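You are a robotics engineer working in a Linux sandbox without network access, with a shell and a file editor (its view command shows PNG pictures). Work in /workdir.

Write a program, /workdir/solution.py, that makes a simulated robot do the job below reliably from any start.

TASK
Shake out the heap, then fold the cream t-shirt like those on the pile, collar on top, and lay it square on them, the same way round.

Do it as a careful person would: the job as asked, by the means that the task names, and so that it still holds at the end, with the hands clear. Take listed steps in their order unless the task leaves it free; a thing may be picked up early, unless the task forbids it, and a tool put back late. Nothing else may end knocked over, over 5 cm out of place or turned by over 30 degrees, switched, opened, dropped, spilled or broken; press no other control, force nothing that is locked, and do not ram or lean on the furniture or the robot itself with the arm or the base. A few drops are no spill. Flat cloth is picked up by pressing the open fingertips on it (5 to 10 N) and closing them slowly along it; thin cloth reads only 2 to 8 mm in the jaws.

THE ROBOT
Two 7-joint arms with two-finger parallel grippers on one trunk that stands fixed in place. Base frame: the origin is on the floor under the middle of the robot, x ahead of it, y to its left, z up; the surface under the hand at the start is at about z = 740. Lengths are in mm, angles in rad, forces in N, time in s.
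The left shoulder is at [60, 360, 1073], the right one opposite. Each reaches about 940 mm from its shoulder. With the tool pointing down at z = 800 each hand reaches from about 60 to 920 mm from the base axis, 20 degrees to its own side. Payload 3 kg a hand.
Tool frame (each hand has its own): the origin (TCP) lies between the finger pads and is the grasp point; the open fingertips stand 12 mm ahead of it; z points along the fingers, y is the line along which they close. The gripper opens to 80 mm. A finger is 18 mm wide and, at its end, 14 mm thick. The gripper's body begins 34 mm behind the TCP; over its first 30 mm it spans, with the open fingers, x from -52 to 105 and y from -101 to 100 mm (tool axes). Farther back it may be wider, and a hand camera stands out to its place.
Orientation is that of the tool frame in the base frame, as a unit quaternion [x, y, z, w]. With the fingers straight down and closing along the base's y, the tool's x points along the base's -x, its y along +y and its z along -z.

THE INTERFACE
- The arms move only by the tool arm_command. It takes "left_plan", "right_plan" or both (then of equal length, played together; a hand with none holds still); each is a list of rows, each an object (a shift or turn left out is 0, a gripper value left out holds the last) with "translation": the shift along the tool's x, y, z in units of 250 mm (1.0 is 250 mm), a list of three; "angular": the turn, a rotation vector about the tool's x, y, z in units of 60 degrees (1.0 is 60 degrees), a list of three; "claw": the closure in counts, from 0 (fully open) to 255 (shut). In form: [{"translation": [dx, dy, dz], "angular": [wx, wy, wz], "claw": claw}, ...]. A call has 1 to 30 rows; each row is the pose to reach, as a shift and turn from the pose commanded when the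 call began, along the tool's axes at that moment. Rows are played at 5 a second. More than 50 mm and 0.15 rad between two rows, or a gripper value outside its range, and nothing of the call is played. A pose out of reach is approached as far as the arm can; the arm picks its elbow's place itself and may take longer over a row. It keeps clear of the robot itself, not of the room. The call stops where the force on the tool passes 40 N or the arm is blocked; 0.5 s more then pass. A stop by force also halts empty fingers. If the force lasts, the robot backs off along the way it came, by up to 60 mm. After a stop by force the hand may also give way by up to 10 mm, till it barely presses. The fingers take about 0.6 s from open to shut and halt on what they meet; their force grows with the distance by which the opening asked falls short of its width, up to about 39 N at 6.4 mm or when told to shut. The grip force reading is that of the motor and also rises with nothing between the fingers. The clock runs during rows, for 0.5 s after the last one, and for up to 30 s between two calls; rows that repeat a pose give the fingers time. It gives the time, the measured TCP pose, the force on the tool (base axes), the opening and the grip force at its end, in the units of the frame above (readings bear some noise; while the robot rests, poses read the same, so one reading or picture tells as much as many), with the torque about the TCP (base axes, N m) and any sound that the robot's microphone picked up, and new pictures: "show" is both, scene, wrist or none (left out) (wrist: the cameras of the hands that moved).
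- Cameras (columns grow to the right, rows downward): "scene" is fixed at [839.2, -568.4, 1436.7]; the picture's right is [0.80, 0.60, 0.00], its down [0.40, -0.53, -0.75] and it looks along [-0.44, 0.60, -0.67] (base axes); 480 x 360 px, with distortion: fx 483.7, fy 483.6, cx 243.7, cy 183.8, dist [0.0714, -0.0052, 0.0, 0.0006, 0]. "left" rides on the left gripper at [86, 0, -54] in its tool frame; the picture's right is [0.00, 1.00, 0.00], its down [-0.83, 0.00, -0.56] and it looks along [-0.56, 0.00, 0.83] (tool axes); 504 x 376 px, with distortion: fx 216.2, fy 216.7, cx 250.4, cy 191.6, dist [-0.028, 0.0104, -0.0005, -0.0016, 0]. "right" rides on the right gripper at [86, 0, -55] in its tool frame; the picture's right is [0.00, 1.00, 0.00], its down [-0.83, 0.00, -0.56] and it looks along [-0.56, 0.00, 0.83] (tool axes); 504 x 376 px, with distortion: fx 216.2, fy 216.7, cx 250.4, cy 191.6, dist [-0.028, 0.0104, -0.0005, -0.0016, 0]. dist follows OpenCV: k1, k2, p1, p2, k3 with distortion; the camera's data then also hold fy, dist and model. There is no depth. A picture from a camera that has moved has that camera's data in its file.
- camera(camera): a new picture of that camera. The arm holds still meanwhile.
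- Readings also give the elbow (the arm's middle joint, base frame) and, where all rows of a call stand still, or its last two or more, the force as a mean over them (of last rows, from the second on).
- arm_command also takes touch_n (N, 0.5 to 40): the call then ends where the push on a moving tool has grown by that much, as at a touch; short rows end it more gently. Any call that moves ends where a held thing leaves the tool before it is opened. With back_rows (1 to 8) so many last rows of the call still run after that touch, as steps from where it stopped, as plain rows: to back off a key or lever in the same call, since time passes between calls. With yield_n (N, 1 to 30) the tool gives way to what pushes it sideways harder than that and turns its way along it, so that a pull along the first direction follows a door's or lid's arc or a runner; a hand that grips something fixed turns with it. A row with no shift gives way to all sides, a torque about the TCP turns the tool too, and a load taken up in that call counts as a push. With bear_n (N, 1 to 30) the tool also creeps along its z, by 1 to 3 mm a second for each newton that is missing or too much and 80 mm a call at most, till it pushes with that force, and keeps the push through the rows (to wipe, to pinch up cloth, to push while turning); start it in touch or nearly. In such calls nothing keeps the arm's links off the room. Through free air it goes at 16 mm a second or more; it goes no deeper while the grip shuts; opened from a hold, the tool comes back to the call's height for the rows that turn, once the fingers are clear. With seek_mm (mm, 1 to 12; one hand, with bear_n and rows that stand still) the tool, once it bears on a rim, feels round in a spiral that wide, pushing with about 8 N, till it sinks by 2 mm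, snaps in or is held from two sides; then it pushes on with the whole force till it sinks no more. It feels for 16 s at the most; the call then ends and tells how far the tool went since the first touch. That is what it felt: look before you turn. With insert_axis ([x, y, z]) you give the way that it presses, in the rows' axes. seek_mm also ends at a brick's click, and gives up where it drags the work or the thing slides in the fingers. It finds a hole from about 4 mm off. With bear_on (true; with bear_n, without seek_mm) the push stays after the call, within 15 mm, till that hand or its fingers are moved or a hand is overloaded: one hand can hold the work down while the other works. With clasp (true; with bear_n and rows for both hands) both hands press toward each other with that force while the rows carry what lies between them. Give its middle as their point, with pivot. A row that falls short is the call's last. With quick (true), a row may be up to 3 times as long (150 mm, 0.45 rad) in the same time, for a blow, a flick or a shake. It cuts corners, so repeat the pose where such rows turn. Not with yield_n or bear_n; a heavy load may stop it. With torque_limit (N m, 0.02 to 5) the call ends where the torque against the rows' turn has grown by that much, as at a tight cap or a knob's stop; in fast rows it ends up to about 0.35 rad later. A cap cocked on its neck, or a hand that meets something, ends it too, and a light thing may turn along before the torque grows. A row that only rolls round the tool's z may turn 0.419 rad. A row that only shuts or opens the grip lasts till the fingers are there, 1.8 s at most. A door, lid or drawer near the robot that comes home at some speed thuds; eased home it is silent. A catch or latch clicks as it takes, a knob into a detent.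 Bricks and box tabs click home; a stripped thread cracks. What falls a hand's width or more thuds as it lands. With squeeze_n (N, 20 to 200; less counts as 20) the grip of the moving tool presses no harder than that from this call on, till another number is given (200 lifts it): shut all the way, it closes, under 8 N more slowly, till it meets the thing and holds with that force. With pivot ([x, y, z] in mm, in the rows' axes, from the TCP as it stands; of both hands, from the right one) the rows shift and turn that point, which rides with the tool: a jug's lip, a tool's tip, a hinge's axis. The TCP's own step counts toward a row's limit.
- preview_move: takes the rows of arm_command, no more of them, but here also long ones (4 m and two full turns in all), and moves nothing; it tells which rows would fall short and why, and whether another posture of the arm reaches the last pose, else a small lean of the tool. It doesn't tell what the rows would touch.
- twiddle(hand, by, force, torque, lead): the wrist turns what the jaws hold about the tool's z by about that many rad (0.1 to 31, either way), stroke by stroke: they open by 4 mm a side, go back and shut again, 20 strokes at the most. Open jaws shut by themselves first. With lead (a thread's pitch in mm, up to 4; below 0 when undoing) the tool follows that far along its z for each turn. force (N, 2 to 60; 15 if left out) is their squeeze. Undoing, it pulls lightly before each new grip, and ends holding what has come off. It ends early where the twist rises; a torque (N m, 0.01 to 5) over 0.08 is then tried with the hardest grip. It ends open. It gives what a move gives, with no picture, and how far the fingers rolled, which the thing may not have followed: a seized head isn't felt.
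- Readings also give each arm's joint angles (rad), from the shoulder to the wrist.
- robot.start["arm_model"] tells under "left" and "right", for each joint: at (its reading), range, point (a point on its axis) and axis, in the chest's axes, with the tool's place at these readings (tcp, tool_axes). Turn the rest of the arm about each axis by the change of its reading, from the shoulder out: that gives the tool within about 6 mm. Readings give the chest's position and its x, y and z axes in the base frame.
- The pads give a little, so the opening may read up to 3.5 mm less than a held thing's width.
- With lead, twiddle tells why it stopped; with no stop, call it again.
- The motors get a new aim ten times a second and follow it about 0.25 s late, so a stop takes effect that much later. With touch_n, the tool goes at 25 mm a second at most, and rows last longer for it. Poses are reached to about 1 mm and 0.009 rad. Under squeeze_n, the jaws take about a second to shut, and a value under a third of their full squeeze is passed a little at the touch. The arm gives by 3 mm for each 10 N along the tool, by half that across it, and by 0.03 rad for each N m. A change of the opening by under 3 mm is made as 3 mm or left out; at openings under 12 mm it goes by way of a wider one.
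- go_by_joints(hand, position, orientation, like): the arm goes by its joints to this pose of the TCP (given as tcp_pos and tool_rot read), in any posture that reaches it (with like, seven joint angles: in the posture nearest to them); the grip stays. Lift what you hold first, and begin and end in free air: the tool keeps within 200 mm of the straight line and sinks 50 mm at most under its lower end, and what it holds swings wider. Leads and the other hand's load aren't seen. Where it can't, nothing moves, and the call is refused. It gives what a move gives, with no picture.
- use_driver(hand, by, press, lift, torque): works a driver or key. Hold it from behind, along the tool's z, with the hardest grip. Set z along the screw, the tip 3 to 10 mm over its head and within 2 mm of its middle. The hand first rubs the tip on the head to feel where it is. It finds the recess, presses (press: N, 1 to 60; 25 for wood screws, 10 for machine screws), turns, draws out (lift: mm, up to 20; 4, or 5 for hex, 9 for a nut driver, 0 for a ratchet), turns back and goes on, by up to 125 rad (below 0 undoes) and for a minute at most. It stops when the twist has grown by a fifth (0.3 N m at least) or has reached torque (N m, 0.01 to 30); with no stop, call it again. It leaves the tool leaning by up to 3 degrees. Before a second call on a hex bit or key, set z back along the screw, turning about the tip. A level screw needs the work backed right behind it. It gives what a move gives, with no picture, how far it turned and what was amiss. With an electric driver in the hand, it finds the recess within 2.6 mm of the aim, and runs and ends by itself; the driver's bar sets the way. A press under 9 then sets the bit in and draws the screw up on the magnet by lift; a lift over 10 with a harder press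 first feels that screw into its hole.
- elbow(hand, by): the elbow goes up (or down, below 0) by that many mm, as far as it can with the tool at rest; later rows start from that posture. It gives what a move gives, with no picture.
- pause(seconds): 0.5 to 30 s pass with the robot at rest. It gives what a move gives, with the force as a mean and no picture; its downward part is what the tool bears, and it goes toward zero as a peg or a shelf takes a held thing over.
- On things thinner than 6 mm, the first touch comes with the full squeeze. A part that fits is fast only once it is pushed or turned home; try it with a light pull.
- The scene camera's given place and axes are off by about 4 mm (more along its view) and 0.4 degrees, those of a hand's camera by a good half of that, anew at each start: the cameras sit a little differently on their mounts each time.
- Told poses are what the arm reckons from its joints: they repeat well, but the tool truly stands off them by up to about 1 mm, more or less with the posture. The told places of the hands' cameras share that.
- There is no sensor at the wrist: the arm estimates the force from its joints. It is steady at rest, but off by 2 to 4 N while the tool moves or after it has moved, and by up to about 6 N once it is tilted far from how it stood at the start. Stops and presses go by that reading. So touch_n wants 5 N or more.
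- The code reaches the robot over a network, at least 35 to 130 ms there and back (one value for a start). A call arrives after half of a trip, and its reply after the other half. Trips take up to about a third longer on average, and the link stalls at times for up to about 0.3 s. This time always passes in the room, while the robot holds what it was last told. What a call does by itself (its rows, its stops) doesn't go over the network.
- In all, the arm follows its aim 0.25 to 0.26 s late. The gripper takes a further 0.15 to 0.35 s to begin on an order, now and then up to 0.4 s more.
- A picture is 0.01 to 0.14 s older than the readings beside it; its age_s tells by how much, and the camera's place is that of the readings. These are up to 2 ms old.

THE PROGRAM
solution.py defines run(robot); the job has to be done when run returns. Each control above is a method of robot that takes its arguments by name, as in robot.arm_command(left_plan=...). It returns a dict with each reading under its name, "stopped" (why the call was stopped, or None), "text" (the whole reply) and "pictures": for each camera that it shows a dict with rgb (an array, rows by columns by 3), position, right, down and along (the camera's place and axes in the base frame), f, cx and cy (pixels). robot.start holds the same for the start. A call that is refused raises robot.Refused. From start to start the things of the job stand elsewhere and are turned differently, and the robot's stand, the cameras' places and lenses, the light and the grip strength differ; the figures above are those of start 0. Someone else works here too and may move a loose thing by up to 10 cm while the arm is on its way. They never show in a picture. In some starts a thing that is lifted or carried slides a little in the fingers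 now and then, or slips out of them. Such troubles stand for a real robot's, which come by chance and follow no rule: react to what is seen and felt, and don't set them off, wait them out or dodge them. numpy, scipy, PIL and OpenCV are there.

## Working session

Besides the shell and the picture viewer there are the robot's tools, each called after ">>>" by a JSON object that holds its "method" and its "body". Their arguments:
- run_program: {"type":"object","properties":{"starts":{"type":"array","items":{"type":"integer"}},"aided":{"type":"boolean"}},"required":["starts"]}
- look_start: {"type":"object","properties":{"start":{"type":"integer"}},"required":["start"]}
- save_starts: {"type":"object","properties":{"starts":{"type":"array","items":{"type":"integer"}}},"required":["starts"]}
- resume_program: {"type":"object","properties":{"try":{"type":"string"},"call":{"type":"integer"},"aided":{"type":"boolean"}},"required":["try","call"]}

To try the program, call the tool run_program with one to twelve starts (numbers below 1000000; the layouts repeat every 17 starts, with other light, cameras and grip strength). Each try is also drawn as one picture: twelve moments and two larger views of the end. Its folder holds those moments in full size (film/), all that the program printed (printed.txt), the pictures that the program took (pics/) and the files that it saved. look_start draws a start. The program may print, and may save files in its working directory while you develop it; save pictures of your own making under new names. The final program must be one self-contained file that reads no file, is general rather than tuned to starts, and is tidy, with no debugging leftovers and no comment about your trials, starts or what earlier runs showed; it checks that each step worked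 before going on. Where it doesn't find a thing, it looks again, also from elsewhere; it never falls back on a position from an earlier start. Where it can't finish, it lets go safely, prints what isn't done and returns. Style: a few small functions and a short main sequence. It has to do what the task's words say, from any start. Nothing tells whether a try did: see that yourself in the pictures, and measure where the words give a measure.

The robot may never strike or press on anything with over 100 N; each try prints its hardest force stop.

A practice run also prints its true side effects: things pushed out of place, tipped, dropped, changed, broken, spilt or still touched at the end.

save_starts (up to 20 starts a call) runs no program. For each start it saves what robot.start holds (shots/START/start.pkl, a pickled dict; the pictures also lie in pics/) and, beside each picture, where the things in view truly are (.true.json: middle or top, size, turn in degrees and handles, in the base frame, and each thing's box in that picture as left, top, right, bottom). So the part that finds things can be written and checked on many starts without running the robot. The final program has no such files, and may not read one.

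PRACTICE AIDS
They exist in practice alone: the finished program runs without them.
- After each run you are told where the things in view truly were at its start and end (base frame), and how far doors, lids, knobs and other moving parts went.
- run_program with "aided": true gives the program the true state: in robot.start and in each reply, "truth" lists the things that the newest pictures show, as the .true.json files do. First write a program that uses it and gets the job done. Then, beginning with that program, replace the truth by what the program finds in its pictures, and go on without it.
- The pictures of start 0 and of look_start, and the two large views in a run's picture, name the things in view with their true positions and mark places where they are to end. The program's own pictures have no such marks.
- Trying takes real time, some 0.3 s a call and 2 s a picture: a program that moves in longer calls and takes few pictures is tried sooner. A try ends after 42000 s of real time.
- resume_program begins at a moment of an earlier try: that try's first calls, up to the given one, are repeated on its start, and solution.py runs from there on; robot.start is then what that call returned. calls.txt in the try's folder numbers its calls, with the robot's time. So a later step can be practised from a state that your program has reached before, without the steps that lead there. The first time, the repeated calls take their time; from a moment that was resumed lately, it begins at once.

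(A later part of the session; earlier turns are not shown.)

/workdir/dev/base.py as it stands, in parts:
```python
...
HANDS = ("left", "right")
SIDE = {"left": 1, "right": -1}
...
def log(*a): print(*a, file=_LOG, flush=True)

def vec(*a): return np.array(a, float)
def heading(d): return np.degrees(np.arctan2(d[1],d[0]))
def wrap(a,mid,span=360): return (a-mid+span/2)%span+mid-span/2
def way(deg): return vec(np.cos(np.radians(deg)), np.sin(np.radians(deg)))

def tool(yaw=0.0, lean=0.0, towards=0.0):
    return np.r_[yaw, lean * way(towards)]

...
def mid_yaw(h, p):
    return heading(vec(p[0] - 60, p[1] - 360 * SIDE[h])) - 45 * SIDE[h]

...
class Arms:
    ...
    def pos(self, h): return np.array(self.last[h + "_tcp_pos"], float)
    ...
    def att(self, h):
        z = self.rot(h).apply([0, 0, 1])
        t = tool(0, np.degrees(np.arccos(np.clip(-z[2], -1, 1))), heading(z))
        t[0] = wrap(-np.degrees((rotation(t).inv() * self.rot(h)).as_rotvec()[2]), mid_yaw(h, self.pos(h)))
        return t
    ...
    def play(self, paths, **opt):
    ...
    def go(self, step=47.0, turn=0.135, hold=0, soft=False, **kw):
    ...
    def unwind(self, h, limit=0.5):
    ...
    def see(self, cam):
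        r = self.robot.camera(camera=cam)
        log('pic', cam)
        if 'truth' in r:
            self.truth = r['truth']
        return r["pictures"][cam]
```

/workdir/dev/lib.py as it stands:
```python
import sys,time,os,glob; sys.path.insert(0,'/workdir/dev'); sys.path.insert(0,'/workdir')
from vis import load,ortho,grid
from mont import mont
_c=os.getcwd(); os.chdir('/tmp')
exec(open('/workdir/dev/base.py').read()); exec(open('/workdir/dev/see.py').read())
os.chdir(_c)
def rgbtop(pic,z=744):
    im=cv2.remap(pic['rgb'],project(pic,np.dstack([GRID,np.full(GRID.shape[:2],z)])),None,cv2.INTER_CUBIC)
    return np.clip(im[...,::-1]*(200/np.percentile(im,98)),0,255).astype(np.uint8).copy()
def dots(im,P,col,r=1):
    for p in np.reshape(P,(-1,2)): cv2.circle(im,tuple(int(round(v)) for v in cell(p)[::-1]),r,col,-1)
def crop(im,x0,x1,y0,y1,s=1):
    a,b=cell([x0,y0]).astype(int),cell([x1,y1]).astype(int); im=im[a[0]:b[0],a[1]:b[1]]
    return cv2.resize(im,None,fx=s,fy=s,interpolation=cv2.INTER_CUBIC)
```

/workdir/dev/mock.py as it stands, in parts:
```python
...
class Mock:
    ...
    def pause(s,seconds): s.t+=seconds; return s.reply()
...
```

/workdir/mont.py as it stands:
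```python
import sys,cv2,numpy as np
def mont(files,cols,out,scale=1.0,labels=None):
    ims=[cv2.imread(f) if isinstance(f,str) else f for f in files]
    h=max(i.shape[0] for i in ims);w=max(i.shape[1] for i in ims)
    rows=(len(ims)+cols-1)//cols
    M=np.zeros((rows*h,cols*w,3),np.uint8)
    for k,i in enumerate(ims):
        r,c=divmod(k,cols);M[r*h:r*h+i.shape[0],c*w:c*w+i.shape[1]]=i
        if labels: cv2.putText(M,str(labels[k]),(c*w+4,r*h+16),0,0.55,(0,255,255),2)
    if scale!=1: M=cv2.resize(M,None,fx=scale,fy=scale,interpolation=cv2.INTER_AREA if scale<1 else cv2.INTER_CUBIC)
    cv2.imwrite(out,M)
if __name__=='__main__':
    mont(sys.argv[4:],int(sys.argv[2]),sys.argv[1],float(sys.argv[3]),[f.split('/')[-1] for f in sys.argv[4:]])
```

View /workdir/runs/009_start14/film.png

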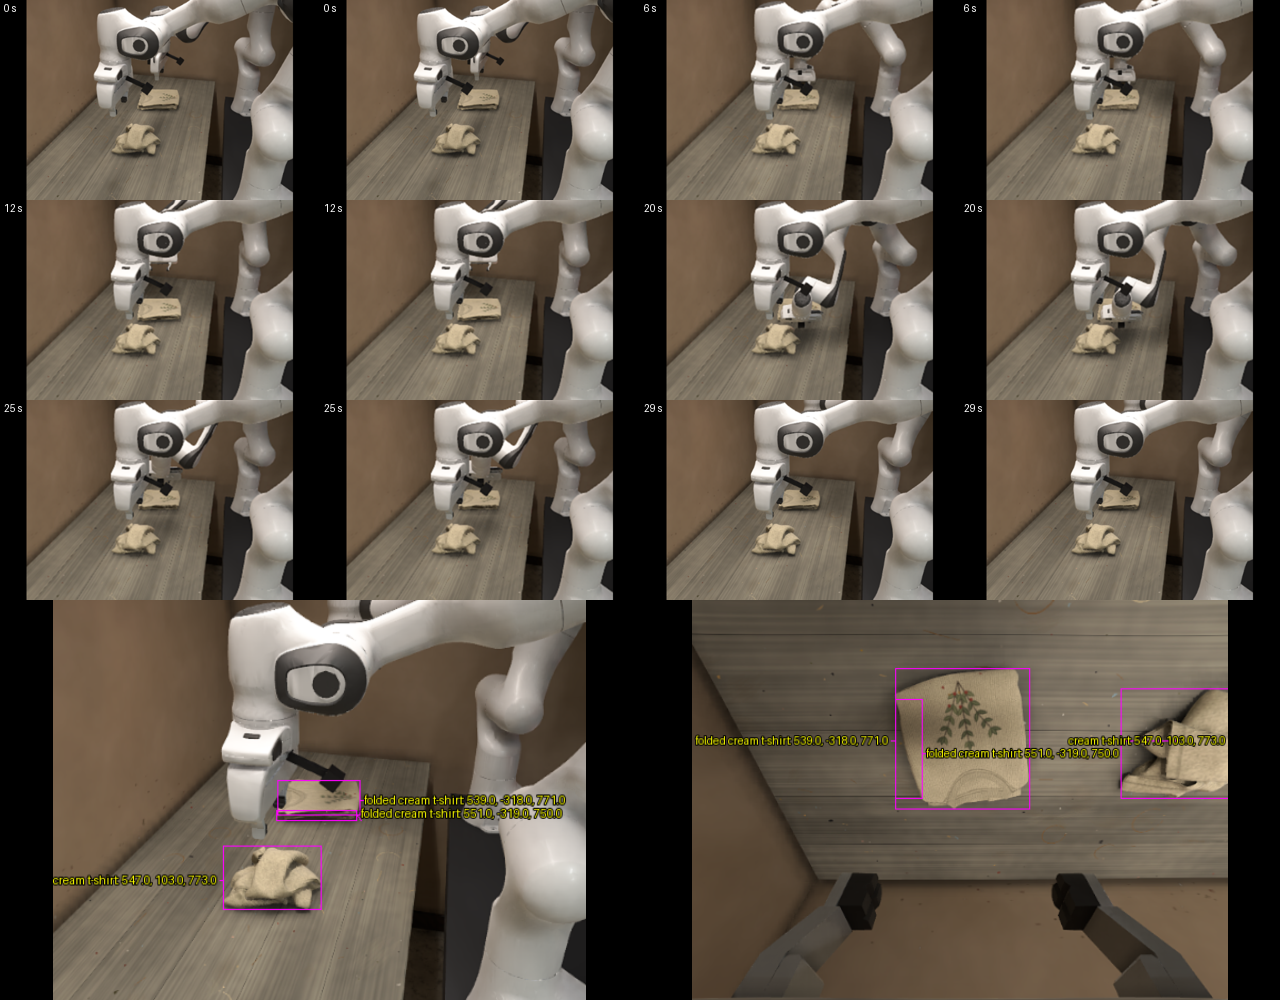

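```bash
cd /workdir; cat > dev/e8.py <<'E'
def P3(p,z): return vec(p[0],p[1],z)
def piles(A,c):
    A.go(right=(P3(c+vec(20,0),1080),tool(0,20,180),0),soft=True); A.unwind('right')
    if getattr(A.robot,'mock',False) is True: return None
    A.see('right')
    P=sorted([t for t in A.truth if 'folded' in t['name']],key=lambda t:-t['centre'][2])
    log('PILE',[(np.round(t['centre']).tolist(),t['yaw']) for t in P]); return vec(*P[0]['centre'][:2],P[0]['yaw']+90)
def arc(pose,target,f=1.0):
    chord=target-pose[:2]
    n=pose[2]+(90 if wrap(heading(chord)-pose[2],0)>0 else -90)
    half=wrap(heading(chord)-n,0)
    return pose[:2]+way(n+half*f)*np.linalg.norm(chord)*f*np.sinc(half*f/180)/np.sinc(half/180), n+2*half*f
def slide(A,pose,target,lean,flip,z=757):
    def at(f,gap,z):
        c,a=arc(pose,target,f); p=c-way(a)*(117+lean/7+gap)
        return (P3(p,z),tool(wrap(a+flip,mid_yaw('right',pose)),lean,a),0)
    A.go(right=[at(0,45,930),at(0,35,800)],soft=True)
    A.go(right=at(0,35,z),step=12)
    A.go(right=[at(f,0,z) for f in np.linspace(0,1,7)],step=14,turn=.06,soft=True)
    A.go(right=[at(1,35,z+12),at(1,60,930)])
TARGET={0:(490,-410),1:(480,-335),3:(440,-400),5:(643,-325),8:(507,-448),12:(500,-340),16:(500,-335)}
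def run(robot):
    A=Arms(robot)
    A.go(**{h:([340,330*SIDE[h],1150],tool(0),0) for h in HANDS},soft=True)
    for h in HANDS: A.unwind(h)
    T=robot.start['truth']
    if getattr(robot,'mock',False) is not True:
        T=[]
        for h in HANDS: A.see(h); T+=A.truth
    t=max([t for t in T if 'folded' in t['name']],key=lambda t:t['centre'][2]); home=vec(*t['centre'][:2],t['yaw']+90)
    s=[t for t in T if t['name']=='cream t-shirt'][0]; c=np.array(s['centre'][:2]); log('HEAP',s)
    piles(A,home[:2])
    P={h:vec(min(c[0]-20,560),c[1]+190*SIDE[h]) for h in HANDS}
    A.go(**{h:(P3(P[h],1080),tool(heading(c-P[h])),0) for h in HANDS},soft=True)
    for h in HANDS: A.unwind(h); A.see(h)
    H={0:(543,-515),1:(477,-438),3:(481,-605),5:(647,-552),8:(623,-598),12:(491,-555),16:(498,-436)}
    n=[k for k,v in H.items() if np.linalg.norm(home[:2]-v)<3]
    if not n:
        if home[1]>-130:
            p=A.pos('left'); A.play({'left':[(p+vec(0,0,45*i),A.att('left'),0) for i in range(1,16)]})
            p=A.pos('left'); A.play({'left':[(p-vec(0,0,40),A.att('left'),0)]*2})
        return
    A.go(left=([420,300,1100],tool(-30)))
    target=np.array(TARGET[n[0]],float); kind=int(robot.start['left_tcp_pos'][0])%2; log('kind',kind)
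    slide(A,home,target,0,0)
    c1,a1=arc(home,target); want=vec(*c1,a1-90); log('want',want.round())
    now=piles(A,target)
    if now is None: now=want
    slide(A,now,home[:2],*((35,180) if kind else (18,0)),z=760)
    piles(A,home[:2])
E
cat dev/base.py dev/e8.py > solution.py; python3 dev/mock.py solution.py 0 1 3 5 8 12 16 10 4 2>&1 | cut -c1-200
```

```text
start 0: 40s 16 calls
start 1: 40s 17 calls
  start 1 call 12 t=27 : right joint7 margin 0.00 at [ 439. -177.  931.] q=[-0.14 -0.12  0.68  2.58 -0.32  0.77  2.08]
start 3: 43s 17 calls
  start 3 call 12 t=29 : right joint7 margin 0.00 at [ 363. -265.  814.] q=[-1.35 -0.17  1.72  2.92 -0.67  0.23  2.08]
  start 3 call 13 t=30 : right joint4 margin 0.10 at [ 364. -266.  790.] q=[-1.59 -0.32  2.05  2.93 -0.36  0.08  1.89]
  start 3 call 14 t=35 : right joint4 margin 0.12 at [ 366. -270.  760.] q=[-1.81 -0.46  2.33  2.92 -0.12 -0.08  1.75]
  start 3 call 15 t=37 : right joint7 margin 0.00 at [ 503. -427.  930.] q=[-2.06  0.1   1.99  2.52 -0.6   0.77  2.08]
  start 3 call 16 t=41 : right joint7 margin 0.07 at [ 503. -431.  934.] q=[-2.1   0.11  2.02  2.51 -0.59  0.79  2.01]
start 5: 43s 16 calls
start 8: 43s 16 calls
start 12: 41s 16 calls
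start 16: 39s 17 calls
  start 16 call 12 t=27 : right joint7 margin 0.00 at [ 467. -176.  932.] q=[-0.75 -0.08  1.25  2.49 -0.31  0.8   2.08]
start 10: 14s 7 calls
  start 10 call 6 t=13 : left SHORT 284mm 0.33 at [ 524.  519. 1755.] q=[-0.04  0.42 -0.87  0.32  0.24  2.5  -2.41]
  start 10 call 6 t=13 : left stretched 719 at [ 524.  519. 1530.]
  start 10 call 7 t=14 : left SHORT 18mm 0.03 at [ 464.  551. 1439.] q=[-0.21  0.56 -1.14  0.1   0.68  2.61 -2.39]
start 4: 8s 5 calls
```

```bash
cd /workdir; sed -i 's/^TARGET=.*/TARGET={0:(510,-400),1:(500,-320),3:(490,-375),5:(643,-325),8:(520,-430),12:(510,-330),16:(510,-320)}/; s/((35,180) if kind else (18,0))/((35,180) if kind or n[0] in (1,3,16) else (18,0))/' dev/e8.py; cat dev/base.py dev/e8.py > solution.py; python3 dev/mock.py solution.py 0 1 3 5 8 12 16 2>&1 | cut -c1-200
```

```text
start 0: 39s 16 calls
start 1: 36s 16 calls
start 3: 41s 16 calls
start 5: 43s 16 calls
start 8: 43s 16 calls
start 12: 40s 16 calls
start 16: 37s 16 calls
```

>>> {"method": "run_program", "body": {"starts": [0,1,3,5,8,12,16,2,7,9,10,11], "aided": true}}

```text
start 0: the program crashed; ended at 3 s after 3 calls; force stops 0; side effects: none; picture: runs/018_start0/film.png
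truly, at the start (base frame, mm): cream t-shirt middle [598.0, -161.0, 773.0], its own corners (two of the hem, then the upper outer ends) [[569.0, -204.0, 775.0], [561.0, -180.0, 741.0], [608.0, -122.0, 741.0], [614.0, -280.0, 751.0]], the middle of its top edge [661.0, -173.0, 742.0], 17% lying open; small blue lily panel middle [594.0, 285.0, 800.0], turned -90.0 degrees; small green olive panel middle [524.0, 257.0, 800.0], turned -90.0 degrees; small red jug panel middle [664.0, 313.0, 800.0], turned -90.0 degrees; folded cream t-shirt middle [543.0, -515.0, 771.0], turned -81.0 degrees; folded cream t-shirt middle [555.0, -504.0, 750.0], turned -84.0 degrees; brass finial nut middle [434.0, 260.0, 754.0], turned 90.0 degrees; brass finial nut middle [434.0, 325.0, 754.0], turned 90.0 degrees
truly, at the end (base frame, mm): cream t-shirt middle [598.0, -161.0, 773.0], its own corners (two of the hem, then the upper outer ends) [[569.0, -204.0, 775.0], [561.0, -180.0, 741.0], [608.0, -122.0, 741.0], [614.0, -280.0, 751.0]], the middle of its top edge [661.0, -173.0, 742.0], 17% lying open; small green olive panel middle [524.0, 257.0, 800.0], turned -90.0 degrees; brass finial nut middle [434.0, 325.0, 754.0], turned 90.0 degrees; brass finial nut middle [434.0, 260.0, 754.0], turned 90.0 degrees; small blue lily panel middle [594.0, 285.0, 800.0], turned -90.0 degrees
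Traceback (most recent call last):
  File "solution.py", line 138, in run
    t=max([t for t in T if 'folded' in t['name']],key=lambda t:t['centre'][2]); home=vec(*t['centre'][:2],t['yaw']+90)
ValueError: max() iterable argument is empty

start 1: the program ran to its end; ended at 37 s after 21 calls; force stops 1, the hardest at 40 N; side effects: smock pile was pushed out of place; picture: runs/018_start1/film.png
truly, at the start (base frame, mm): cream t-shirt middle [592.0, -62.0, 773.0], its own corners (two of the hem, then the upper outer ends) [[581.0, -112.0, 775.0], [565.0, -93.0, 741.0], [587.0, -22.0, 741.0], [651.0, -167.0, 751.0]], the middle of its top edge [654.0, -49.0, 742.0], 18% lying open; folded cream t-shirt middle [477.0, -438.0, 771.0], turned -108.0 degrees; folded cream t-shirt middle [487.0, -437.0, 750.0], turned -111.0 degrees; small green olive panel middle [424.0, 357.0, 800.0], turned -90.0 degrees; small blue lily panel middle [494.0, 385.0, 800.0], turned -90.0 degrees; brass finial nut middle [334.0, 360.0, 754.0], turned 90.0 degrees
truly, at the end (base frame, mm): cream t-shirt middle [592.0, -63.0, 772.0], its own corners (two of the hem, then the upper outer ends) [[580.0, -113.0, 773.0], [565.0, -93.0, 741.0], [587.0, -22.0, 741.0], [653.0, -168.0, 749.0]], the middle of its top edge [654.0, -49.0, 742.0], 18% lying open; small green olive panel middle [424.0, 357.0, 800.0], turned -90.0 degrees; folded cream t-shirt middle [480.0, -395.0, 771.0], turned -107.0 degrees; small blue lily panel middle [494.0, 385.0, 800.0], turned -90.0 degrees; folded cream t-shirt middle [490.0, -385.0, 750.0], turned -104.0 degrees; small red jug panel middle [564.0, 413.0, 800.0], turned -90.0 degrees; brass finial nut middle [334.0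, 360.0, 754.0], turned 90.0 degrees; brass finial nut middle [334.0, 425.0, 754.0], turned 90.0 degrees

start 3: the program crashed; ended at 3 s after 3 calls; force stops 0; side effects: none; picture: runs/018_start3/film.png
truly, at the start (base frame, mm): cream t-shirt middle [589.0, -283.0, 773.0], its own corners (two of the hem, then the upper outer ends) [[555.0, -322.0, 775.0], [550.0, -297.0, 741.0], [604.0, -245.0, 741.0], [590.0, -403.0, 751.0]], the middle of its top edge [649.0, -301.0, 742.0], 17% lying open; small green olive panel middle [474.0, 207.0, 800.0], turned -90.0 degrees; brass finial nut middle [384.0, 210.0, 754.0], turned 90.0 degrees; folded cream t-shirt middle [481.0, -605.0, 771.0], turned -97.0 degrees; small blue lily panel middle [544.0, 235.0, 800.0], turned -90.0 degrees; folded cream t-shirt middle [491.0, -608.0, 750.0], turned -99.0 degrees; brass finial nut middle [384.0, 275.0, 754.0], turned 90.0 degrees; small red jug panel middle [614.0, 263.0, 800.0], turned -90.0 degrees
truly, at the end (base frame, mm): cream t-shirt middle [589.0, -283.0, 773.0], its own corners (two of the hem, then the upper outer ends) [[555.0, -322.0, 775.0], [550.0, -297.0, 741.0], [604.0, -245.0, 741.0], [590.0, -403.0, 751.0]], the middle of its top edge [649.0, -301.0, 742.0], 17% lying open; small green olive panel middle [474.0, 207.0, 800.0], turned -90.0 degrees; brass finial nut middle [384.0, 275.0, 754.0], turned 90.0 degrees; small blue lily panel middle [544.0, 235.0, 800.0], turned -90.0 degrees; brass finial nut middle [384.0, 210.0, 754.0], turned 90.0 degrees; gilt cornice middle [419.0, 490.0, 748.0], turned -90.0 degrees; gilt gable middle [349.0, 550.0, 767.0], turned -90.0 degrees; small red jug panel middle [614.0,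 263.0, 800.0], turned -90.0 degrees
Traceback (most recent call last):
  File "solution.py", line 138, in run
    t=max([t for t in T if 'folded' in t['name']],key=lambda t:t['centre'][2]); home=vec(*t['centre'][:2],t['yaw']+90)
ValueError: max() iterable argument is empty

start 5: the program crashed; ended at 3 s after 3 calls; force stops 0; side effects: none; picture: runs/018_start5/film.png
truly, at the start (base frame, mm): cream t-shirt middle [598.0, -161.0, 773.0], its own corners (two of the hem, then the upper outer ends) [[583.0, -211.0, 775.0], [569.0, -191.0, 741.0], [595.0, -121.0, 741.0], [650.0, -269.0, 751.0]], the middle of its top edge [660.0, -152.0, 742.0], 18% lying open; small blue lily panel middle [544.0, 335.0, 800.0], turned -90.0 degrees; small red jug panel middle [614.0, 363.0, 800.0], turned -90.0 degrees; folded cream t-shirt middle [647.0, -552.0, 771.0], turned -120.0 degrees; folded cream t-shirt middle [657.0, -549.0, 750.0], turned -123.0 degrees
truly, at the end (base frame, mm): cream t-shirt middle [598.0, -161.0, 773.0], its own corners (two of the hem, then the upper outer ends) [[583.0, -211.0, 775.0], [569.0, -191.0, 741.0], [595.0, -121.0, 741.0], [650.0, -269.0, 751.0]], the middle of its top edge [660.0, -152.0, 742.0], 18% lying open; small green olive panel middle [474.0, 307.0, 800.0], turned -90.0 degrees; brass finial nut middle [384.0, 310.0, 754.0], turned 90.0 degrees; brass finial nut middle [384.0, 375.0, 754.0], turned 90.0 degrees; small blue lily panel middle [544.0, 335.0, 800.0], turned -90.0 degrees; small red jug panel middle [614.0, 363.0, 800.0], turned -90.0 degrees
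Traceback (most recent call last):
  File "solution.py", line 138, in run
    t=max([t for t in T if 'folded' in t['name']],key=lambda t:t['centre'][2]); home=vec(*t['centre'][:2],t['yaw']+90)
ValueError: max() iterable argument is empty

start 8: the program crashed; ended at 3 s after 3 calls; force stops 0; side effects: none; picture: runs/018_start8/film.png
truly, at the start (base frame, mm): cream t-shirt middle [591.0, -298.0, 773.0], its own corners (two of the hem, then the upper outer ends) [[575.0, -347.0, 775.0], [561.0, -327.0, 741.0], [589.0, -257.0, 741.0], [640.0, -407.0, 751.0]], the middle of its top edge [654.0, -291.0, 742.0], 17% lying open; small green olive panel middle [524.0, 157.0, 800.0], turned -90.0 degrees; small blue lily panel middle [594.0, 185.0, 800.0], turned -90.0 degrees; brass finial nut middle [434.0, 160.0, 754.0], turned 90.0 degrees; folded cream t-shirt middle [623.0, -598.0, 771.0], turned -58.0 degrees; folded cream t-shirt middle [628.0, -589.0, 750.0], turned -61.0 degrees; small red jug panel middle [664.0, 213.0, 800.0], turned -90.0 degrees; brass finial nut middle [434.0, 225.0, 754.0], turned 90.0 degrees
truly, at the end (base frame, mm): cream t-shirt middle [591.0, -298.0, 773.0], its own corners (two of the hem, then the upper outer ends) [[575.0, -347.0, 775.0], [561.0, -327.0, 741.0], [589.0, -257.0, 741.0], [640.0, -407.0, 751.0]], the middle of its top edge [654.0, -291.0, 742.0], 17% lying open; brass finial nut middle [434.0, 225.0, 754.0], turned 90.0 degrees; gilt gable middle [399.0, 500.0, 767.0], turned -90.0 degrees; small green olive panel middle [524.0, 157.0, 800.0], turned -90.0 degrees; gilt cornice middle [469.0, 440.0, 748.0], turned -90.0 degrees; brass finial nut middle [434.0, 160.0, 754.0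], turned 90.0 degrees
Traceback (most recent call last):
  File "solution.py", line 138, in run
    t=max([t for t in T if 'folded' in t['name']],key=lambda t:t['centre'][2]); home=vec(*t['centre'][:2],t['yaw']+90)
ValueError: max() iterable argument is empty

start 12: the program crashed; ended at 2 s after 3 calls; force stops 0; side effects: none; picture: runs/018_start12/film.png
truly, at the start (base frame, mm): cream t-shirt middle [595.0, -132.0, 773.0], its own corners (two of the hem, then the upper outer ends) [[564.0, -174.0, 775.0], [557.0, -150.0, 741.0], [606.0, -93.0, 741.0], [607.0, -252.0, 751.0]], the middle of its top edge [657.0, -145.0, 742.0], 18% lying open; folded cream t-shirt middle [491.0, -555.0, 771.0], turned -112.0 degrees; folded cream t-shirt middle [501.0, -552.0, 750.0], turned -114.0 degrees; small green olive panel middle [424.0, 357.0, 800.0], turned -90.0 degrees; small blue lily panel middle [494.0, 385.0, 800.0], turned -90.0 degrees; small red jug panel middle [564.0, 413.0, 800.0], turned -90.0 degrees
truly, at the end (base frame, mm): cream t-shirt middle [595.0, -132.0, 773.0], its own corners (two of the hem, then the upper outer ends) [[564.0, -174.0, 775.0], [557.0, -150.0, 741.0], [606.0, -93.0, 741.0], [607.0, -252.0, 751.0]], the middle of its top edge [657.0, -145.0, 742.0], 18% lying open; small green olive panel middle [424.0, 357.0, 800.0], turned -90.0 degrees; small blue lily panel middle [494.0, 385.0, 800.0], turned -90.0 degrees; brass finial nut middle [334.0, 360.0, 754.0], turned 90.0 degrees; brass finial nut middle [334.0, 425.0, 754.0], turned 90.0 degrees; small red jug panel middle [564.0, 413.0, 800.0], turned -90.0 degrees
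Traceback (most recent call last):
  File "solution.py", line 138, in run
    t=max([t for t in T if 'folded' in t['name']],key=lambda t:t['centre'][2]); home=vec(*t['centre'][:2],t['yaw']+90)
ValueError: max() iterable argument is empty

start 16: the program ran to its end; ended at 37 s after 21 calls; force stops 0; side effects: none; picture: runs/018_start16/film.png
truly, at the start (base frame, mm): cream t-shirt middle [524.0, -61.0, 773.0], its own corners (two of the hem, then the upper outer ends) [[492.0, -102.0, 775.0], [486.0, -77.0, 741.0], [537.0, -23.0, 741.0], [531.0, -181.0, 751.0]], the middle of its top edge [586.0, -77.0, 742.0], 18% lying open; folded cream t-shirt middle [498.0, -436.0, 771.0], turned -104.0 degrees; folded cream t-shirt middle [508.0, -438.0, 750.0], turned -107.0 degrees; small blue lily panel middle [494.0, 385.0, 800.0], turned -90.0 degrees; small red jug panel middle [564.0, 413.0, 800.0], turned -90.0 degrees; small green olive panel middle [424.0, 357.0, 800.0], turned -90.0 degrees
truly, at the end (base frame, mm): cream t-shirt middle [524.0, -69.0, 768.0], its own corners (two of the hem, then the upper outer ends) [[491.0, -108.0, 761.0], [486.0, -78.0, 741.0], [537.0, -23.0, 741.0], [542.0, -208.0, 747.0]], the middle of its top edge [587.0, -79.0, 742.0], 18% lying open; small green olive panel middle [424.0, 357.0, 800.0], turned -90.0 degrees; folded cream t-shirt middle [493.0, -424.0, 771.0], turned -102.0 degrees; small blue lily panel middle [494.0, 385.0, 800.0], turned -90.0 degrees; folded cream t-shirt middle [502.0, -432.0, 750.0], turned -104.0 degrees; small red jug panel middle [564.0, 413.0, 800.0], turned -90.0 degrees; brass finial nut middle [334.0, 360.0, 754.0], turned 90.0 degrees; brass finial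 nut middle [334.0, 425.0, 754.0], turned 90.0 degrees

start 2: the program ran to its end; ended at 9 s after 8 calls; force stops 0; side effects: none; picture: runs/018_start2/film.png
truly, at the start (base frame, mm): cream t-shirt middle [604.0, 213.0, 773.0], its own corners (two of the hem, then the upper outer ends) [[599.0, 162.0, 775.0], [580.0, 179.0, 741.0], [594.0, 252.0, 741.0], [675.0, 116.0, 751.0]], the middle of its top edge [664.0, 233.0, 742.0], 17% lying open; folded cream t-shirt middle [531.0, -206.0, 771.0], turned -100.0 degrees; folded cream t-shirt middle [540.0, -210.0, 750.0], turned -102.0 degrees; small green olive panel middle [474.0, 657.0, 800.0], turned -90.0 degrees; brass finial nut middle [384.0, 660.0, 754.0], turned 90.0 degrees
truly, at the end (base frame, mm): cream t-shirt middle [604.0, 213.0, 773.0], its own corners (two of the hem, then the upper outer ends) [[599.0, 162.0, 775.0], [580.0, 179.0, 741.0], [594.0, 252.0, 741.0], [675.0, 116.0, 751.0]], the middle of its top edge [664.0, 233.0, 742.0], 17% lying open; folded cream t-shirt middle [531.0, -206.0, 771.0], turned -100.0 degrees; small green olive panel middle [474.0, 657.0, 800.0], turned -90.0 degrees; small blue lily panel middle [544.0, 685.0, 800.0], turned -90.0 degrees; folded cream t-shirt middle [540.0, -210.0, 750.0], turned -102.0 degrees; small red jug panel middle [614.0, 713.0, 800.0], turned -90.0 degrees

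start 7: the program crashed; ended at 3 s after 3 calls; force stops 0; side effects: none; picture: runs/018_start7/film.png
truly, at the start (base frame, mm): cream t-shirt middle [585.0, 279.0, 773.0], its own corners (two of the hem, then the upper outer ends) [[545.0, 246.0, 775.0], [544.0, 271.0, 741.0], [605.0, 314.0, 741.0], [567.0, 160.0, 751.0]], the middle of its top edge [642.0, 251.0, 742.0], 18% lying open; folded cream t-shirt middle [482.0, -125.0, 771.0], turned -111.0 degrees; folded cream t-shirt middle [492.0, -123.0, 750.0], turned -114.0 degrees; small green olive panel middle [424.0, 707.0, 800.0], turned -90.0 degrees; small blue lily panel middle [494.0, 735.0, 800.0], turned -90.0 degrees; brass finial nut middle [334.0, 710.0, 754.0], turned 90.0 degrees
truly, at the end (base frame, mm): cream t-shirt middle [585.0, 279.0, 773.0], its own corners (two of the hem, then the upper outer ends) [[545.0, 246.0, 775.0], [544.0, 271.0, 741.0], [605.0, 314.0, 741.0], [567.0, 160.0, 751.0]], the middle of its top edge [642.0, 251.0, 742.0], 18% lying open
Traceback (most recent call last):
  File "solution.py", line 138, in run
    t=max([t for t in T if 'folded' in t['name']],key=lambda t:t['centre'][2]); home=vec(*t['centre'][:2],t['yaw']+90)
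ValueError: max() iterable argument is empty

start 9: the program ran to its end; ended at 8 s after 8 calls; force stops 0; side effects: none; picture: runs/018_start9/film.png
truly, at the start (base frame, mm): cream t-shirt middle [507.0, 130.0, 773.0], its own corners (two of the hem, then the upper outer ends) [[482.0, 85.0, 775.0], [472.0, 108.0, 741.0], [514.0, 170.0, 741.0], [533.0, 13.0, 751.0]], the middle of its top edge [570.0, 124.0, 742.0], 18% lying open; small green olive panel middle [424.0, 607.0, 800.0], turned -90.0 degrees; small blue lily panel middle [494.0, 635.0, 800.0], turned -90.0 degrees; small red jug panel middle [564.0, 663.0, 800.0], turned -90.0 degrees; folded cream t-shirt middle [498.0, -287.0, 771.0], turned -71.0 degrees; folded cream t-shirt middle [506.0, -275.0, 750.0], turned -73.0 degrees
truly, at the end (base frame, mm): cream t-shirt middle [507.0, 130.0, 773.0], its own corners (two of the hem, then the upper outer ends) [[482.0, 85.0, 775.0], [472.0, 108.0, 741.0], [514.0, 170.0, 741.0], [533.0, 13.0, 751.0]], the middle of its top edge [570.0, 124.0, 742.0], 18% lying open; folded cream t-shirt middle [498.0, -287.0, 771.0], turned -71.0 degrees; folded cream t-shirt middle [506.0, -275.0, 750.0], turned -73.0 degrees; small green olive panel middle [424.0, 607.0, 800.0], turned -90.0 degrees; small blue lily panel middle [494.0, 635.0, 800.0], turned -90.0 degrees; small red jug panel middle [564.0, 663.0, 800.0], turned -90.0 degrees

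start 10: the program crashed; ended at 3 s after 3 calls; force stops 0; side effects: none; picture: runs/018_start10/film.png
truly, at the start (base frame, mm): cream t-shirt middle [544.0, 329.0, 773.0], its own corners (two of the hem, then the upper outer ends) [[525.0, 281.0, 775.0], [512.0, 303.0, 741.0], [544.0, 370.0, 741.0], [586.0, 217.0, 751.0]], the middle of its top edge [607.0, 333.0, 742.0], 18% lying open; small green olive panel middle [424.0, 707.0, 800.0], turned -90.0 degrees; folded cream t-shirt middle [598.0, -57.0, 771.0], turned -69.0 degrees; small blue lily panel middle [494.0, 735.0, 800.0], turned -90.0 degrees; folded cream t-shirt middle [606.0, -46.0, 750.0], turned -71.0 degrees; brass finial nut middle [334.0, 710.0, 754.0], turned 90.0 degrees; small red jug panel middle [564.0, 763.0, 800.0], turned -90.0 degrees; brass finial nut middle [334.0, 775.0, 754.0], turned 90.0 degrees
truly, at the end (base frame, mm): cream t-shirt middle [544.0, 329.0, 773.0], its own corners (two of the hem, then the upper outer ends) [[525.0, 281.0, 775.0], [512.0, 303.0, 741.0], [544.0, 370.0, 741.0], [586.0, 217.0, 751.0]], the middle of its top edge [607.0, 333.0, 742.0], 18% lying open
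Traceback (most recent call last):
  File "solution.py", line 138, in run
    t=max([t for t in T if 'folded' in t['name']],key=lambda t:t['centre'][2]); home=vec(*t['centre'][:2],t['yaw']+90)
ValueError: max() iterable argument is empty

start 11: the program crashed; ended at 3 s after 3 calls; force stops 0; side effects: none; picture: runs/018_start11/film.png
truly, at the start (base frame, mm): cream t-shirt middle [557.0, 62.0, 773.0], its own corners (two of the hem, then the upper outer ends) [[523.0, 23.0, 775.0], [518.0, 48.0, 741.0], [572.0, 100.0, 741.0], [558.0, -58.0, 751.0]], the middle of its top edge [617.0, 43.0, 742.0], 18% lying open; small green olive panel middle [424.0, 557.0, 800.0], turned -90.0 degrees; small blue lily panel middle [494.0, 585.0, 800.0], turned -90.0 degrees; small red jug panel middle [564.0, 613.0, 800.0], turned -90.0 degrees; folded cream t-shirt middle [592.0, -210.0, 771.0], turned -74.0 degrees; folded cream t-shirt middle [602.0, -197.0, 750.0], turned -76.0 degrees
truly, at the end (base frame, mm): cream t-shirt middle [557.0, 62.0, 773.0], its own corners (two of the hem, then the upper outer ends) [[523.0, 23.0, 775.0], [518.0, 48.0, 741.0], [572.0, 100.0, 741.0], [558.0, -58.0, 751.0]], the middle of its top edge [617.0, 43.0, 742.0], 18% lying open; small green olive panel middle [424.0, 557.0, 800.0], turned -90.0 degrees
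Traceback (most recent call last):
  File "solution.py", line 138, in run
    t=max([t for t in T if 'folded' in t['name']],key=lambda t:t['centre'][2]); home=vec(*t['centre'][:2],t['yaw']+90)
ValueError: max() iterable argument is empty
```

```bash
cd /workdir; ls runs/018_start0/pics; cat runs/018_start0/log.txt runs/018_start1/log.txt runs/018_start16/log.txt | cut -c1-230; tail -42 runs/018_start10/text.txt | cut -c1-200; python3 - <<'E'
exec(open('/workdir/dev/lib.py').read())
ims=[];lab=[]
for n in (0,3,10,2,9,1):
    for h in HANDS:
        f=sorted(glob.glob(f'/workdir/runs/018_start{n}/pics/*_{h}.png'))[1]
        ims.append(cv2.resize(cv2.imread(f),None,fx=.7,fy=.7,interpolation=cv2.INTER_AREA)); lab.append(f'{n} {h}')
mont(ims,4,'/tmp/a.png',1,lab)
E
```

```text
000_left.json
000_left.png
000_right.json
000_right.png
000_scene.json
000_scene.png
002_left.json
002_left.png
003_right.json
003_right.png
[2.6 r6] l [340, 329, 1149] w80.0 g0.0 f[-0.3, -0.6, -0.7] r [340, -330, 1150] w80.0 g0.1 f[0.7, -1.0, -0.4] 
pic left
pic right
[2.4 r7] l [340, 330, 1150] w80.0 g0.1 f[2.1, -2.1, 1.3] r [340, -330, 1150] w80.0 g0.0 f[0.3, 0.1, -1.2] 
pic left
pic right
HEAP {'name': 'cream t-shirt', 'centre': [592.0, -62.0, 773.0], 'corners': [[534.0, -146.0, 777.0], [675.0, -164.0, 752.0], [686.0, 19.0, 742.0], [499.0, 8.0, 749.0]], 'top_z': 832.0, 'own_corners': [[581.0, -112.0, 775.0], [565.0
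[4.6 r5] r [497, -438, 1079] w80.0 g0.1 f[-0.1, -2.3, -1.5] 
pic right
PILE [([477.0, -438.0, 771.0], -108.0), ([487.0, -437.0, 750.0], -111.0)]
[8.0 r7] l [560, 127, 1080] w80.0 g0.1 f[0.5, -0.2, 2.0] r [561, -252, 1080] w80.0 g0.0 f[2.1, -2.5, -0.9] 
pic left
pic right
[10.2 r4] l [419, 300, 1099] w80.0 g0.0 f[1.8, -1.3, 0.6] 
kind 0
[13.8 r6] r [430, -583, 801] w80.0 g0.0 f[-1.1, -2.8, 0.2] 
[15.2 r4] r [431, -582, 758] w80.0 g0.1 f[-0.1, -0.9, 0.2] 
[18.6 r14] r [492, -437, 756] w80.0 g0.1 f[0.8, -2.7, -0.6] 
[20.2 r4] r [488, -498, 930] w80.0 g0.1 f[3.0, -1.3, -1.8] 
want [ 500. -320.   -4.]
[23.6 r6] r [520, -319, 1080] w80.0 g0.0 f[-1.1, 0.0, -2.8] 
pic right
PILE [([490.0, -320.0, 771.0], -89.0), ([498.0, -325.0, 750.0], -92.0)]
[27.8 r8] r [487, -163, 800] w80.0 g0.1 f[2.3, -1.9, -0.2] 
[29.2 r20] r [487, -163, 760] w80.0 g0.0 f[-0.6, -1.0, -0.3] 
[31.7 r51] r [501, -254, 762] w80.0 g0.0 f[-1.1, 0.1, -1.8] stopped in row 10 (right hand): the force on the tool passed its limit at 40 N (the readin
[33.4 r6] r [520, -261, 931] w80.0 g0.0 f[0.1, -2.1, -0.2] 
[36.7 r7] r [496, -437, 1079] w80.0 g0.1 f[0.0, -2.1, -1.6] 
pic right
PILE [([480.0, -395.0, 771.0], -107.0), ([490.0, -385.0, 750.0], -104.0)]
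[2.4 r6] l [340, 330, 1149] w80.0 g0.0 f[-1.0, 1.3, 0.7] r [340, -330, 1150] w80.0 g0.0 f[1.6, 0.2, -0.6] 
pic left
pic right
HEAP {'name': 'cream t-shirt', 'centre': [524.0, -61.0, 773.0], 'corners': [[435.0, -111.0, 777.0], [554.0, -189.0, 752.0], [644.0, -30.0, 742.0], [472.0, 42.0, 749.0]], 'top_z': 832.0, 'own_corners': [[492.0, -102.0, 775.0], [486
[4.6 r4] r [518, -436, 1080] w80.0 g0.0 f[-0.8, 0.0, 0.7] 
pic right
PILE [([498.0, -436.0, 771.0], -104.0), ([508.0, -438.0, 750.0], -107.0)]
[8.1 r7] l [504, 129, 1080] w80.0 g0.0 f[-1.6, 0.3, 3.2] r [504, -251, 1079] w80.0 g0.1 f[-0.8, 0.3, -0.9] 
pic left
pic right
[10.3 r4] l [420, 301, 1099] w80.0 g0.1 f[-0.6, 1.4, 1.6] 
kind 0
[13.5 r7] r [461, -583, 799] w80.0 g0.1 f[1.5, 0.6, 1.5] 
[14.9 r3] r [462, -583, 757] w80.0 g0.1 f[-0.3, 0.0, -0.5] 
[18.3 r12] r [515, -437, 756] w80.0 g0.1 f[-0.7, 0.1, 0.4] 
[19.9 r4] r [516, -498, 931] w80.0 g0.0 f[0.3, 0.2, -0.7] 
want [ 510. -320.    2.]
[23.4 r7] r [531, -320, 1080] w80.0 g0.0 f[0.9, -0.7, -0.9] 
pic right
PILE [([500.0, -322.0, 771.0], -83.0), ([513.0, -321.0, 750.0], -86.0)]
[27.7 r13] r [481, -166, 801] w80.0 g0.1 f[-1.0, 0.7, 1.4] 
[29.1 r30] r [481, -166, 760] w80.0 g0.1 f[0.0, -0.7, 3.5] 
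[32.5 r70] r [518, -314, 764] w80.0 g0.1 f[-0.1, 7.4, 11.7] 
[34.1 r4] r [525, -260, 926] w80.0 g0.0 f[0.4, 0.8, 0.9] 
[37.3 r6] r [518, -434, 1080] w80.0 g0.1 f[0.1, 1.3, -1.2] 
pic right
PILE [([493.0, -424.0, 771.0], -102.0), ([502.0, -432.0, 750.0], -104.0)]
clock: 3.0
left_tcp_pos: [339.9, 329.8, 1150.5]
left_tool_rot: [-0.001, 1.0, 0.0, 0.0]
left_contact_force: [-0.3, -0.2, -1.2]
left_moment: [-0.17, -0.03, -0.01]
left_width: 80.1
left_finger_force: 0.0
left_joint angles: [-0.293, -0.955, 0.286, 2.62, 0.234, 1.459, -0.15]
left_elbow: [-136.1, 276.0, 1320.1]
right_tcp_pos: [339.3, -329.9, 1150.1]
right_tool_rot: [-0.001, 1.0, 0.001, 0.001]
right_contact_force: [1.1, 0.7, 0.5]
right_moment: [0.01, 0.1, -0.14]
right_width: 80.1
right_finger_force: 0.0
right_joint angles: [0.424, -0.941, -0.229, 2.625, -0.183, 1.443, 0.309]
right_elbow: [-122.0, -463.1, 1324.1]
left joints allow a turn about the tool's z of: [4.887, -3.142]
right joints allow a turn about the tool's z of: [3.142, -4.887]
chest position: [0.1, -0.1, 1073.0]
chest axes: [[1.0, -0.0001, 0.0], [0.0001, 1.0, 0.0], [0.0, 0.0, 1.0]] 
----
```

View /tmp/a.png

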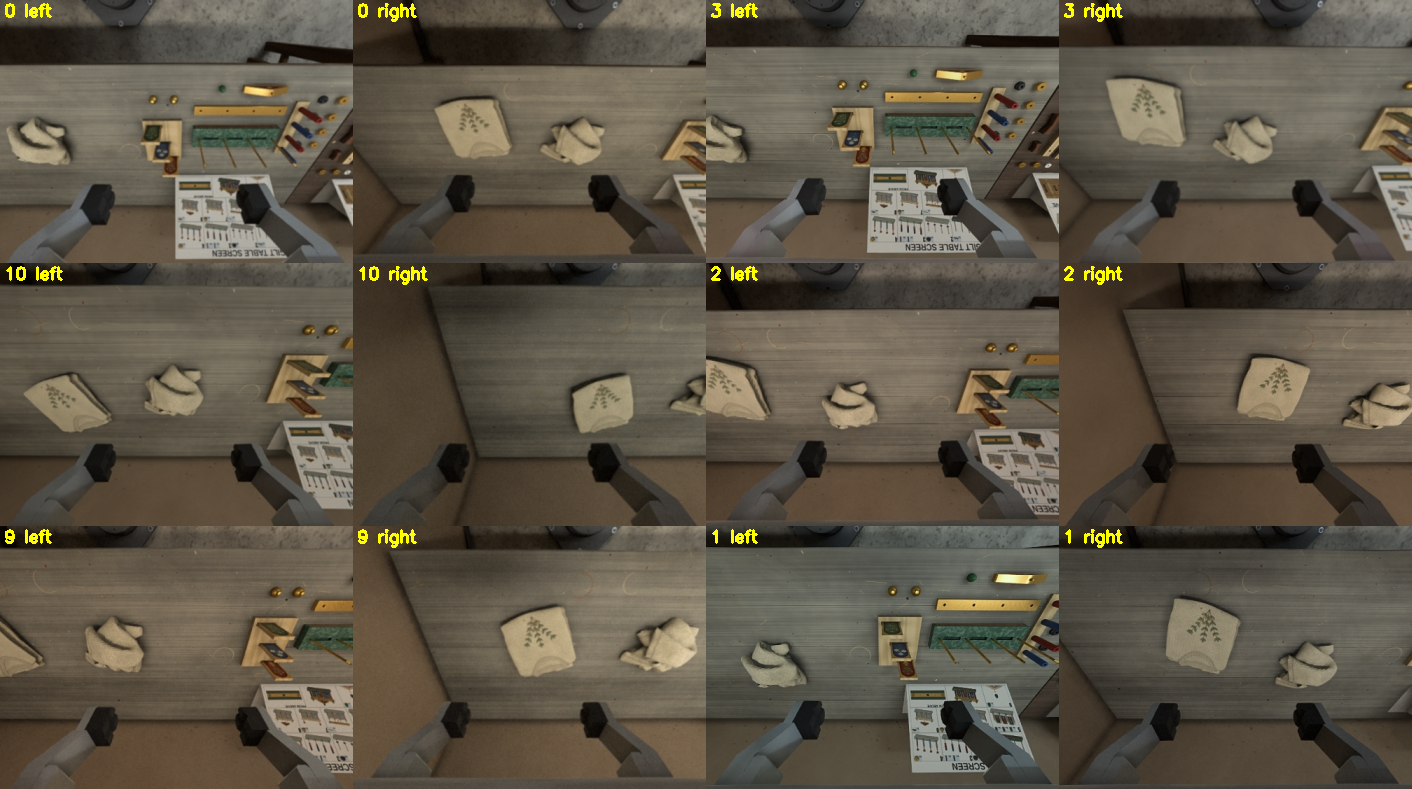

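```bash
cd /workdir; python3 - <<'E'
s=open('dev/e8.py').read()
s=s[:s.index('TARGET=')]+'''
def run(robot):
    A=Arms(robot)
    A.go(left=([370,330,1150],tool(0,8,180),0),right=([440,-300,1150],tool(0,10,180),0),soft=True)
    for h in HANDS: A.unwind(h)
    for h in HANDS: A.see(h)
    T=robot.start['truth']
    t=max([t for t in T if 'folded' in t['name']],key=lambda t:t['centre'][2]); home=vec(*t['centre'][:2],t['yaw']+90)
    s=[t for t in T if t['name']=='cream t-shirt'][0]; c=np.array(s['centre'][:2]); log('HEAP',s)
    P={h:vec(min(c[0]-20,560),c[1]+190*SIDE[h]) for h in HANDS}
    A.go(**{h:(P3(P[h],1080),tool(heading(c-P[h])),0) for h in HANDS},soft=True)
    for h in HANDS: A.unwind(h); A.see(h)
    A.go(left=([420,380,1100],tool(-30)))
    piles(A,home[:2])
    if home[1]>-130:
        p=A.pos('left'); A.play({'left':[(p+vec(0,0,45*i),A.att('left'),0) for i in range(1,16)]})
        p=A.pos('left'); A.play({'left':[(p-vec(0,0,40),A.att('left'),0)]*2})
    if not -340<home[1]<-150 or c[1]-home[1]<350: return
    target=home[:2]+way(home[2]-90+15)*130
    slide(A,home,target,20,0,763)
    c1,a1=arc(home,target); want=vec(*c1,a1+90); log('want',want.round())
    now=piles(A,target)
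    if now is None: now=want
    slide(A,now,home[:2],0,0)
    piles(A,home[:2])
'''
s=s.replace("    A.see('right')\n","    A.see('right')\n    if not any('folded' in t['name'] for t in A.truth): A.robot.pause(seconds=.5); A.see('right')\n")
open('dev/e8.py','w').write(s)
E
cat dev/base.py dev/e8.py > solution.py; python3 dev/mock.py solution.py 14 9 2 4 15 6 13 2>&1 | cut -c1-200
```

```text
start 14: 42s 19 calls
  start 14 call 9 t=15 : right joint7 margin 0.00 at [ 510. -166.  929.] q=[ 1.35  0.15 -0.86  2.35 -0.31  0.82  2.08]
start 9: 40s 18 calls
  start 9 call 9 t=15 : right joint7 margin 0.00 at [ 444. -131.  930.] q=[-0.83 -0.13  1.47  2.49 -0.28  0.79  2.08]
start 2: 41s 19 calls
  start 2 call 9 t=15 : right joint7 margin 0.00 at [558. -68. 952.] q=[ 0.92  0.38 -0.37  1.87 -0.06  1.16  2.08]
  start 2 call 10 t=16 : right joint7 margin 0.09 at [558. -53. 791.] q=[ 1.46  1.   -0.94  1.83  0.64  1.01  1.99]
  start 2 call 11 t=20 : right joint7 margin 0.11 at [557. -58. 763.] q=[ 1.45  1.06 -0.92  1.82  0.7   0.98  1.97]
start 4: 41s 19 calls
  start 4 call 9 t=15 : right joint7 margin 0.00 at [590. -34. 943.] q=[ 0.99  0.52 -0.44  1.71 -0.03  1.17  2.08]
  start 4 call 10 t=16 : right joint7 margin 0.10 at [588. -30. 791.] q=[ 1.33  0.99 -0.83  1.7   0.5   0.99  1.98]
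start 15: 60s 19 calls
  start 15 call 9 t=16 : right joint7 margin 0.00 at [592. -24. 950.] q=[ 1.08  0.6  -0.57  1.61  0.13  1.28  2.08]
  start 15 call 10 t=22 : right joint7 margin 0.00 at [592. -12. 799.] q=[ 1.53  1.43 -1.29  1.53  1.08  1.42  2.08]
  start 15 call 10 t=22 : right SHORT 184mm 1.17 at [592. -12. 791.] q=[ 1.4   0.49 -0.6   2.03  1.59 -0.1   2.08]
  start 15 call 10 t=22 : right stretched 716 at [592. -12. 776.]
  start 15 call 11 t=29 : right SHORT 230mm 1.36 at [640. -64. 721.] q=[-0.2   1.73  1.2   0.38  2.86 -0.58  2.08]
  start 15 call 11 t=29 : right stretched 719 at [688. -80. 685.]
  start 15 call 11 t=29 : right joint5 margin 0.00 at [710. -87. 669.] q=[ 0.03  1.58  0.65  0.65  2.86 -0.58  2.08]
  start 15 call 11 t=29 : right body z 628 at [710. -87. 669.]
  start 15 call 12 t=33 : right SHORT 403mm 1.81 at [ 507. -125.  884.] q=[-0.09  1.73  1.98  0.1   2.86 -0.58  2.08]
  start 15 call 12 t=33 : right stretched 719 at [ 805. -186.  778.]
  start 15 call 12 t=33 : right joint2 margin 0.00 at [ 805. -186.  778.] q=[-0.26  1.73  1.21  0.47  2.86 -0.58  2.08]
  start 15 call 12 t=33 : right body z 693 at [ 805. -186.  778.]
  start 15 call 13 t=37 : right SHORT 471mm 1.95 at [ 579. -290. 1078.] q=[-0.15  1.29 -0.69  0.1   2.86 -0.58  2.08]
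  start 15 call 13 t=37 : right joint5 margin 0.00 at [ 878. -193.  998.] q=[-0.09  1.71  1.79  0.1   2.86 -0.58  2.08]
  start 15 call 14 t=41 : right SHORT 299mm 0.78 at [ 596. -450.  931.] q=[-0.2   1.68  0.33  0.1   2.86 -0.58  1.09]
  start 15 call 14 t=41 : right joint5 margin 0.00 at [ 849. -637. 1107.] q=[-0.19  1.29 -0.35  0.1   2.86 -0.58  2.02]
  start 15 call 15 t=45 : right SHORT 233mm 0.74 at [ 591. -439.  757.] q=[-0.14  1.73  0.18  0.1   2.86 -0.58  1.26]
  start 15 call 15 t=45 : right joint2 margin 0.00 at [ 806. -476.  716.] q=[-0.19  1.73  0.35  0.1   2.86 -0.58  1.09]
  start 15 call 15 t=45 : right body z 669 at [ 806. -476.  716.]
  start 15 call 16 t=52 : right SHORT 300mm 0.75 at [ 525. -288.  757.] q=[ 0.1   1.73  0.38  0.1   2.86 -0.58  1.82]
  start 15 call 16 t=52 : right joint2 margin 0.00 at [ 813. -470.  712.] q=[-0.14  1.73  0.19  0.1   2.86 -0.58  1.26]
  start 15 call 16 t=52 : right body z 663 at [ 813. -470.  712.]
  start 15 call 17 t=55 : right SHORT 386mm 0.74 at [ 506. -333.  930.] q=[ 0.03  1.73  0.32  0.1   2.86 -0.58  1.85]
  start 15 call 17 t=55 : right joint2 margin 0.00 at [ 773. -239.  719.] q=[ 0.17  1.73  0.22  0.1   2.86 -0.58  2.05]
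  start 15 call 17 t=55 : right body z 668 at [ 773. -239.  719.]
  start 15 call 18 t=58 : right SHORT 419mm 1.70 at [ 610. -185. 1025.] q=[ 0.    1.44 -0.38  0.1   2.86 -0.58  2.08]
  start 15 call 18 t=58 : right joint2 margin 0.00 at [ 818. -312.  722.] q=[ 0.03  1.73  0.33  0.1   2.85 -0.58  1.9 ]
  start 15 call 18 t=58 : right body z 662 at [ 818. -312.  722.]
start 6: 42s 19 calls
  start 6 call 9 t=16 : right joint7 margin 0.00 at [571. -35. 952.] q=[ 0.91  0.46 -0.33  1.75 -0.05  1.2   2.08]
  start 6 call 10 t=17 : right joint7 margin 0.07 at [570. -21. 791.] q=[ 1.44  1.06 -0.93  1.71  0.64  1.07  2.  ]
  start 6 call 11 t=21 : right joint7 margin 0.10 at [569. -25. 763.] q=[ 1.43  1.11 -0.92  1.7   0.7   1.04  1.98]
start 13: 11s 8 calls
```

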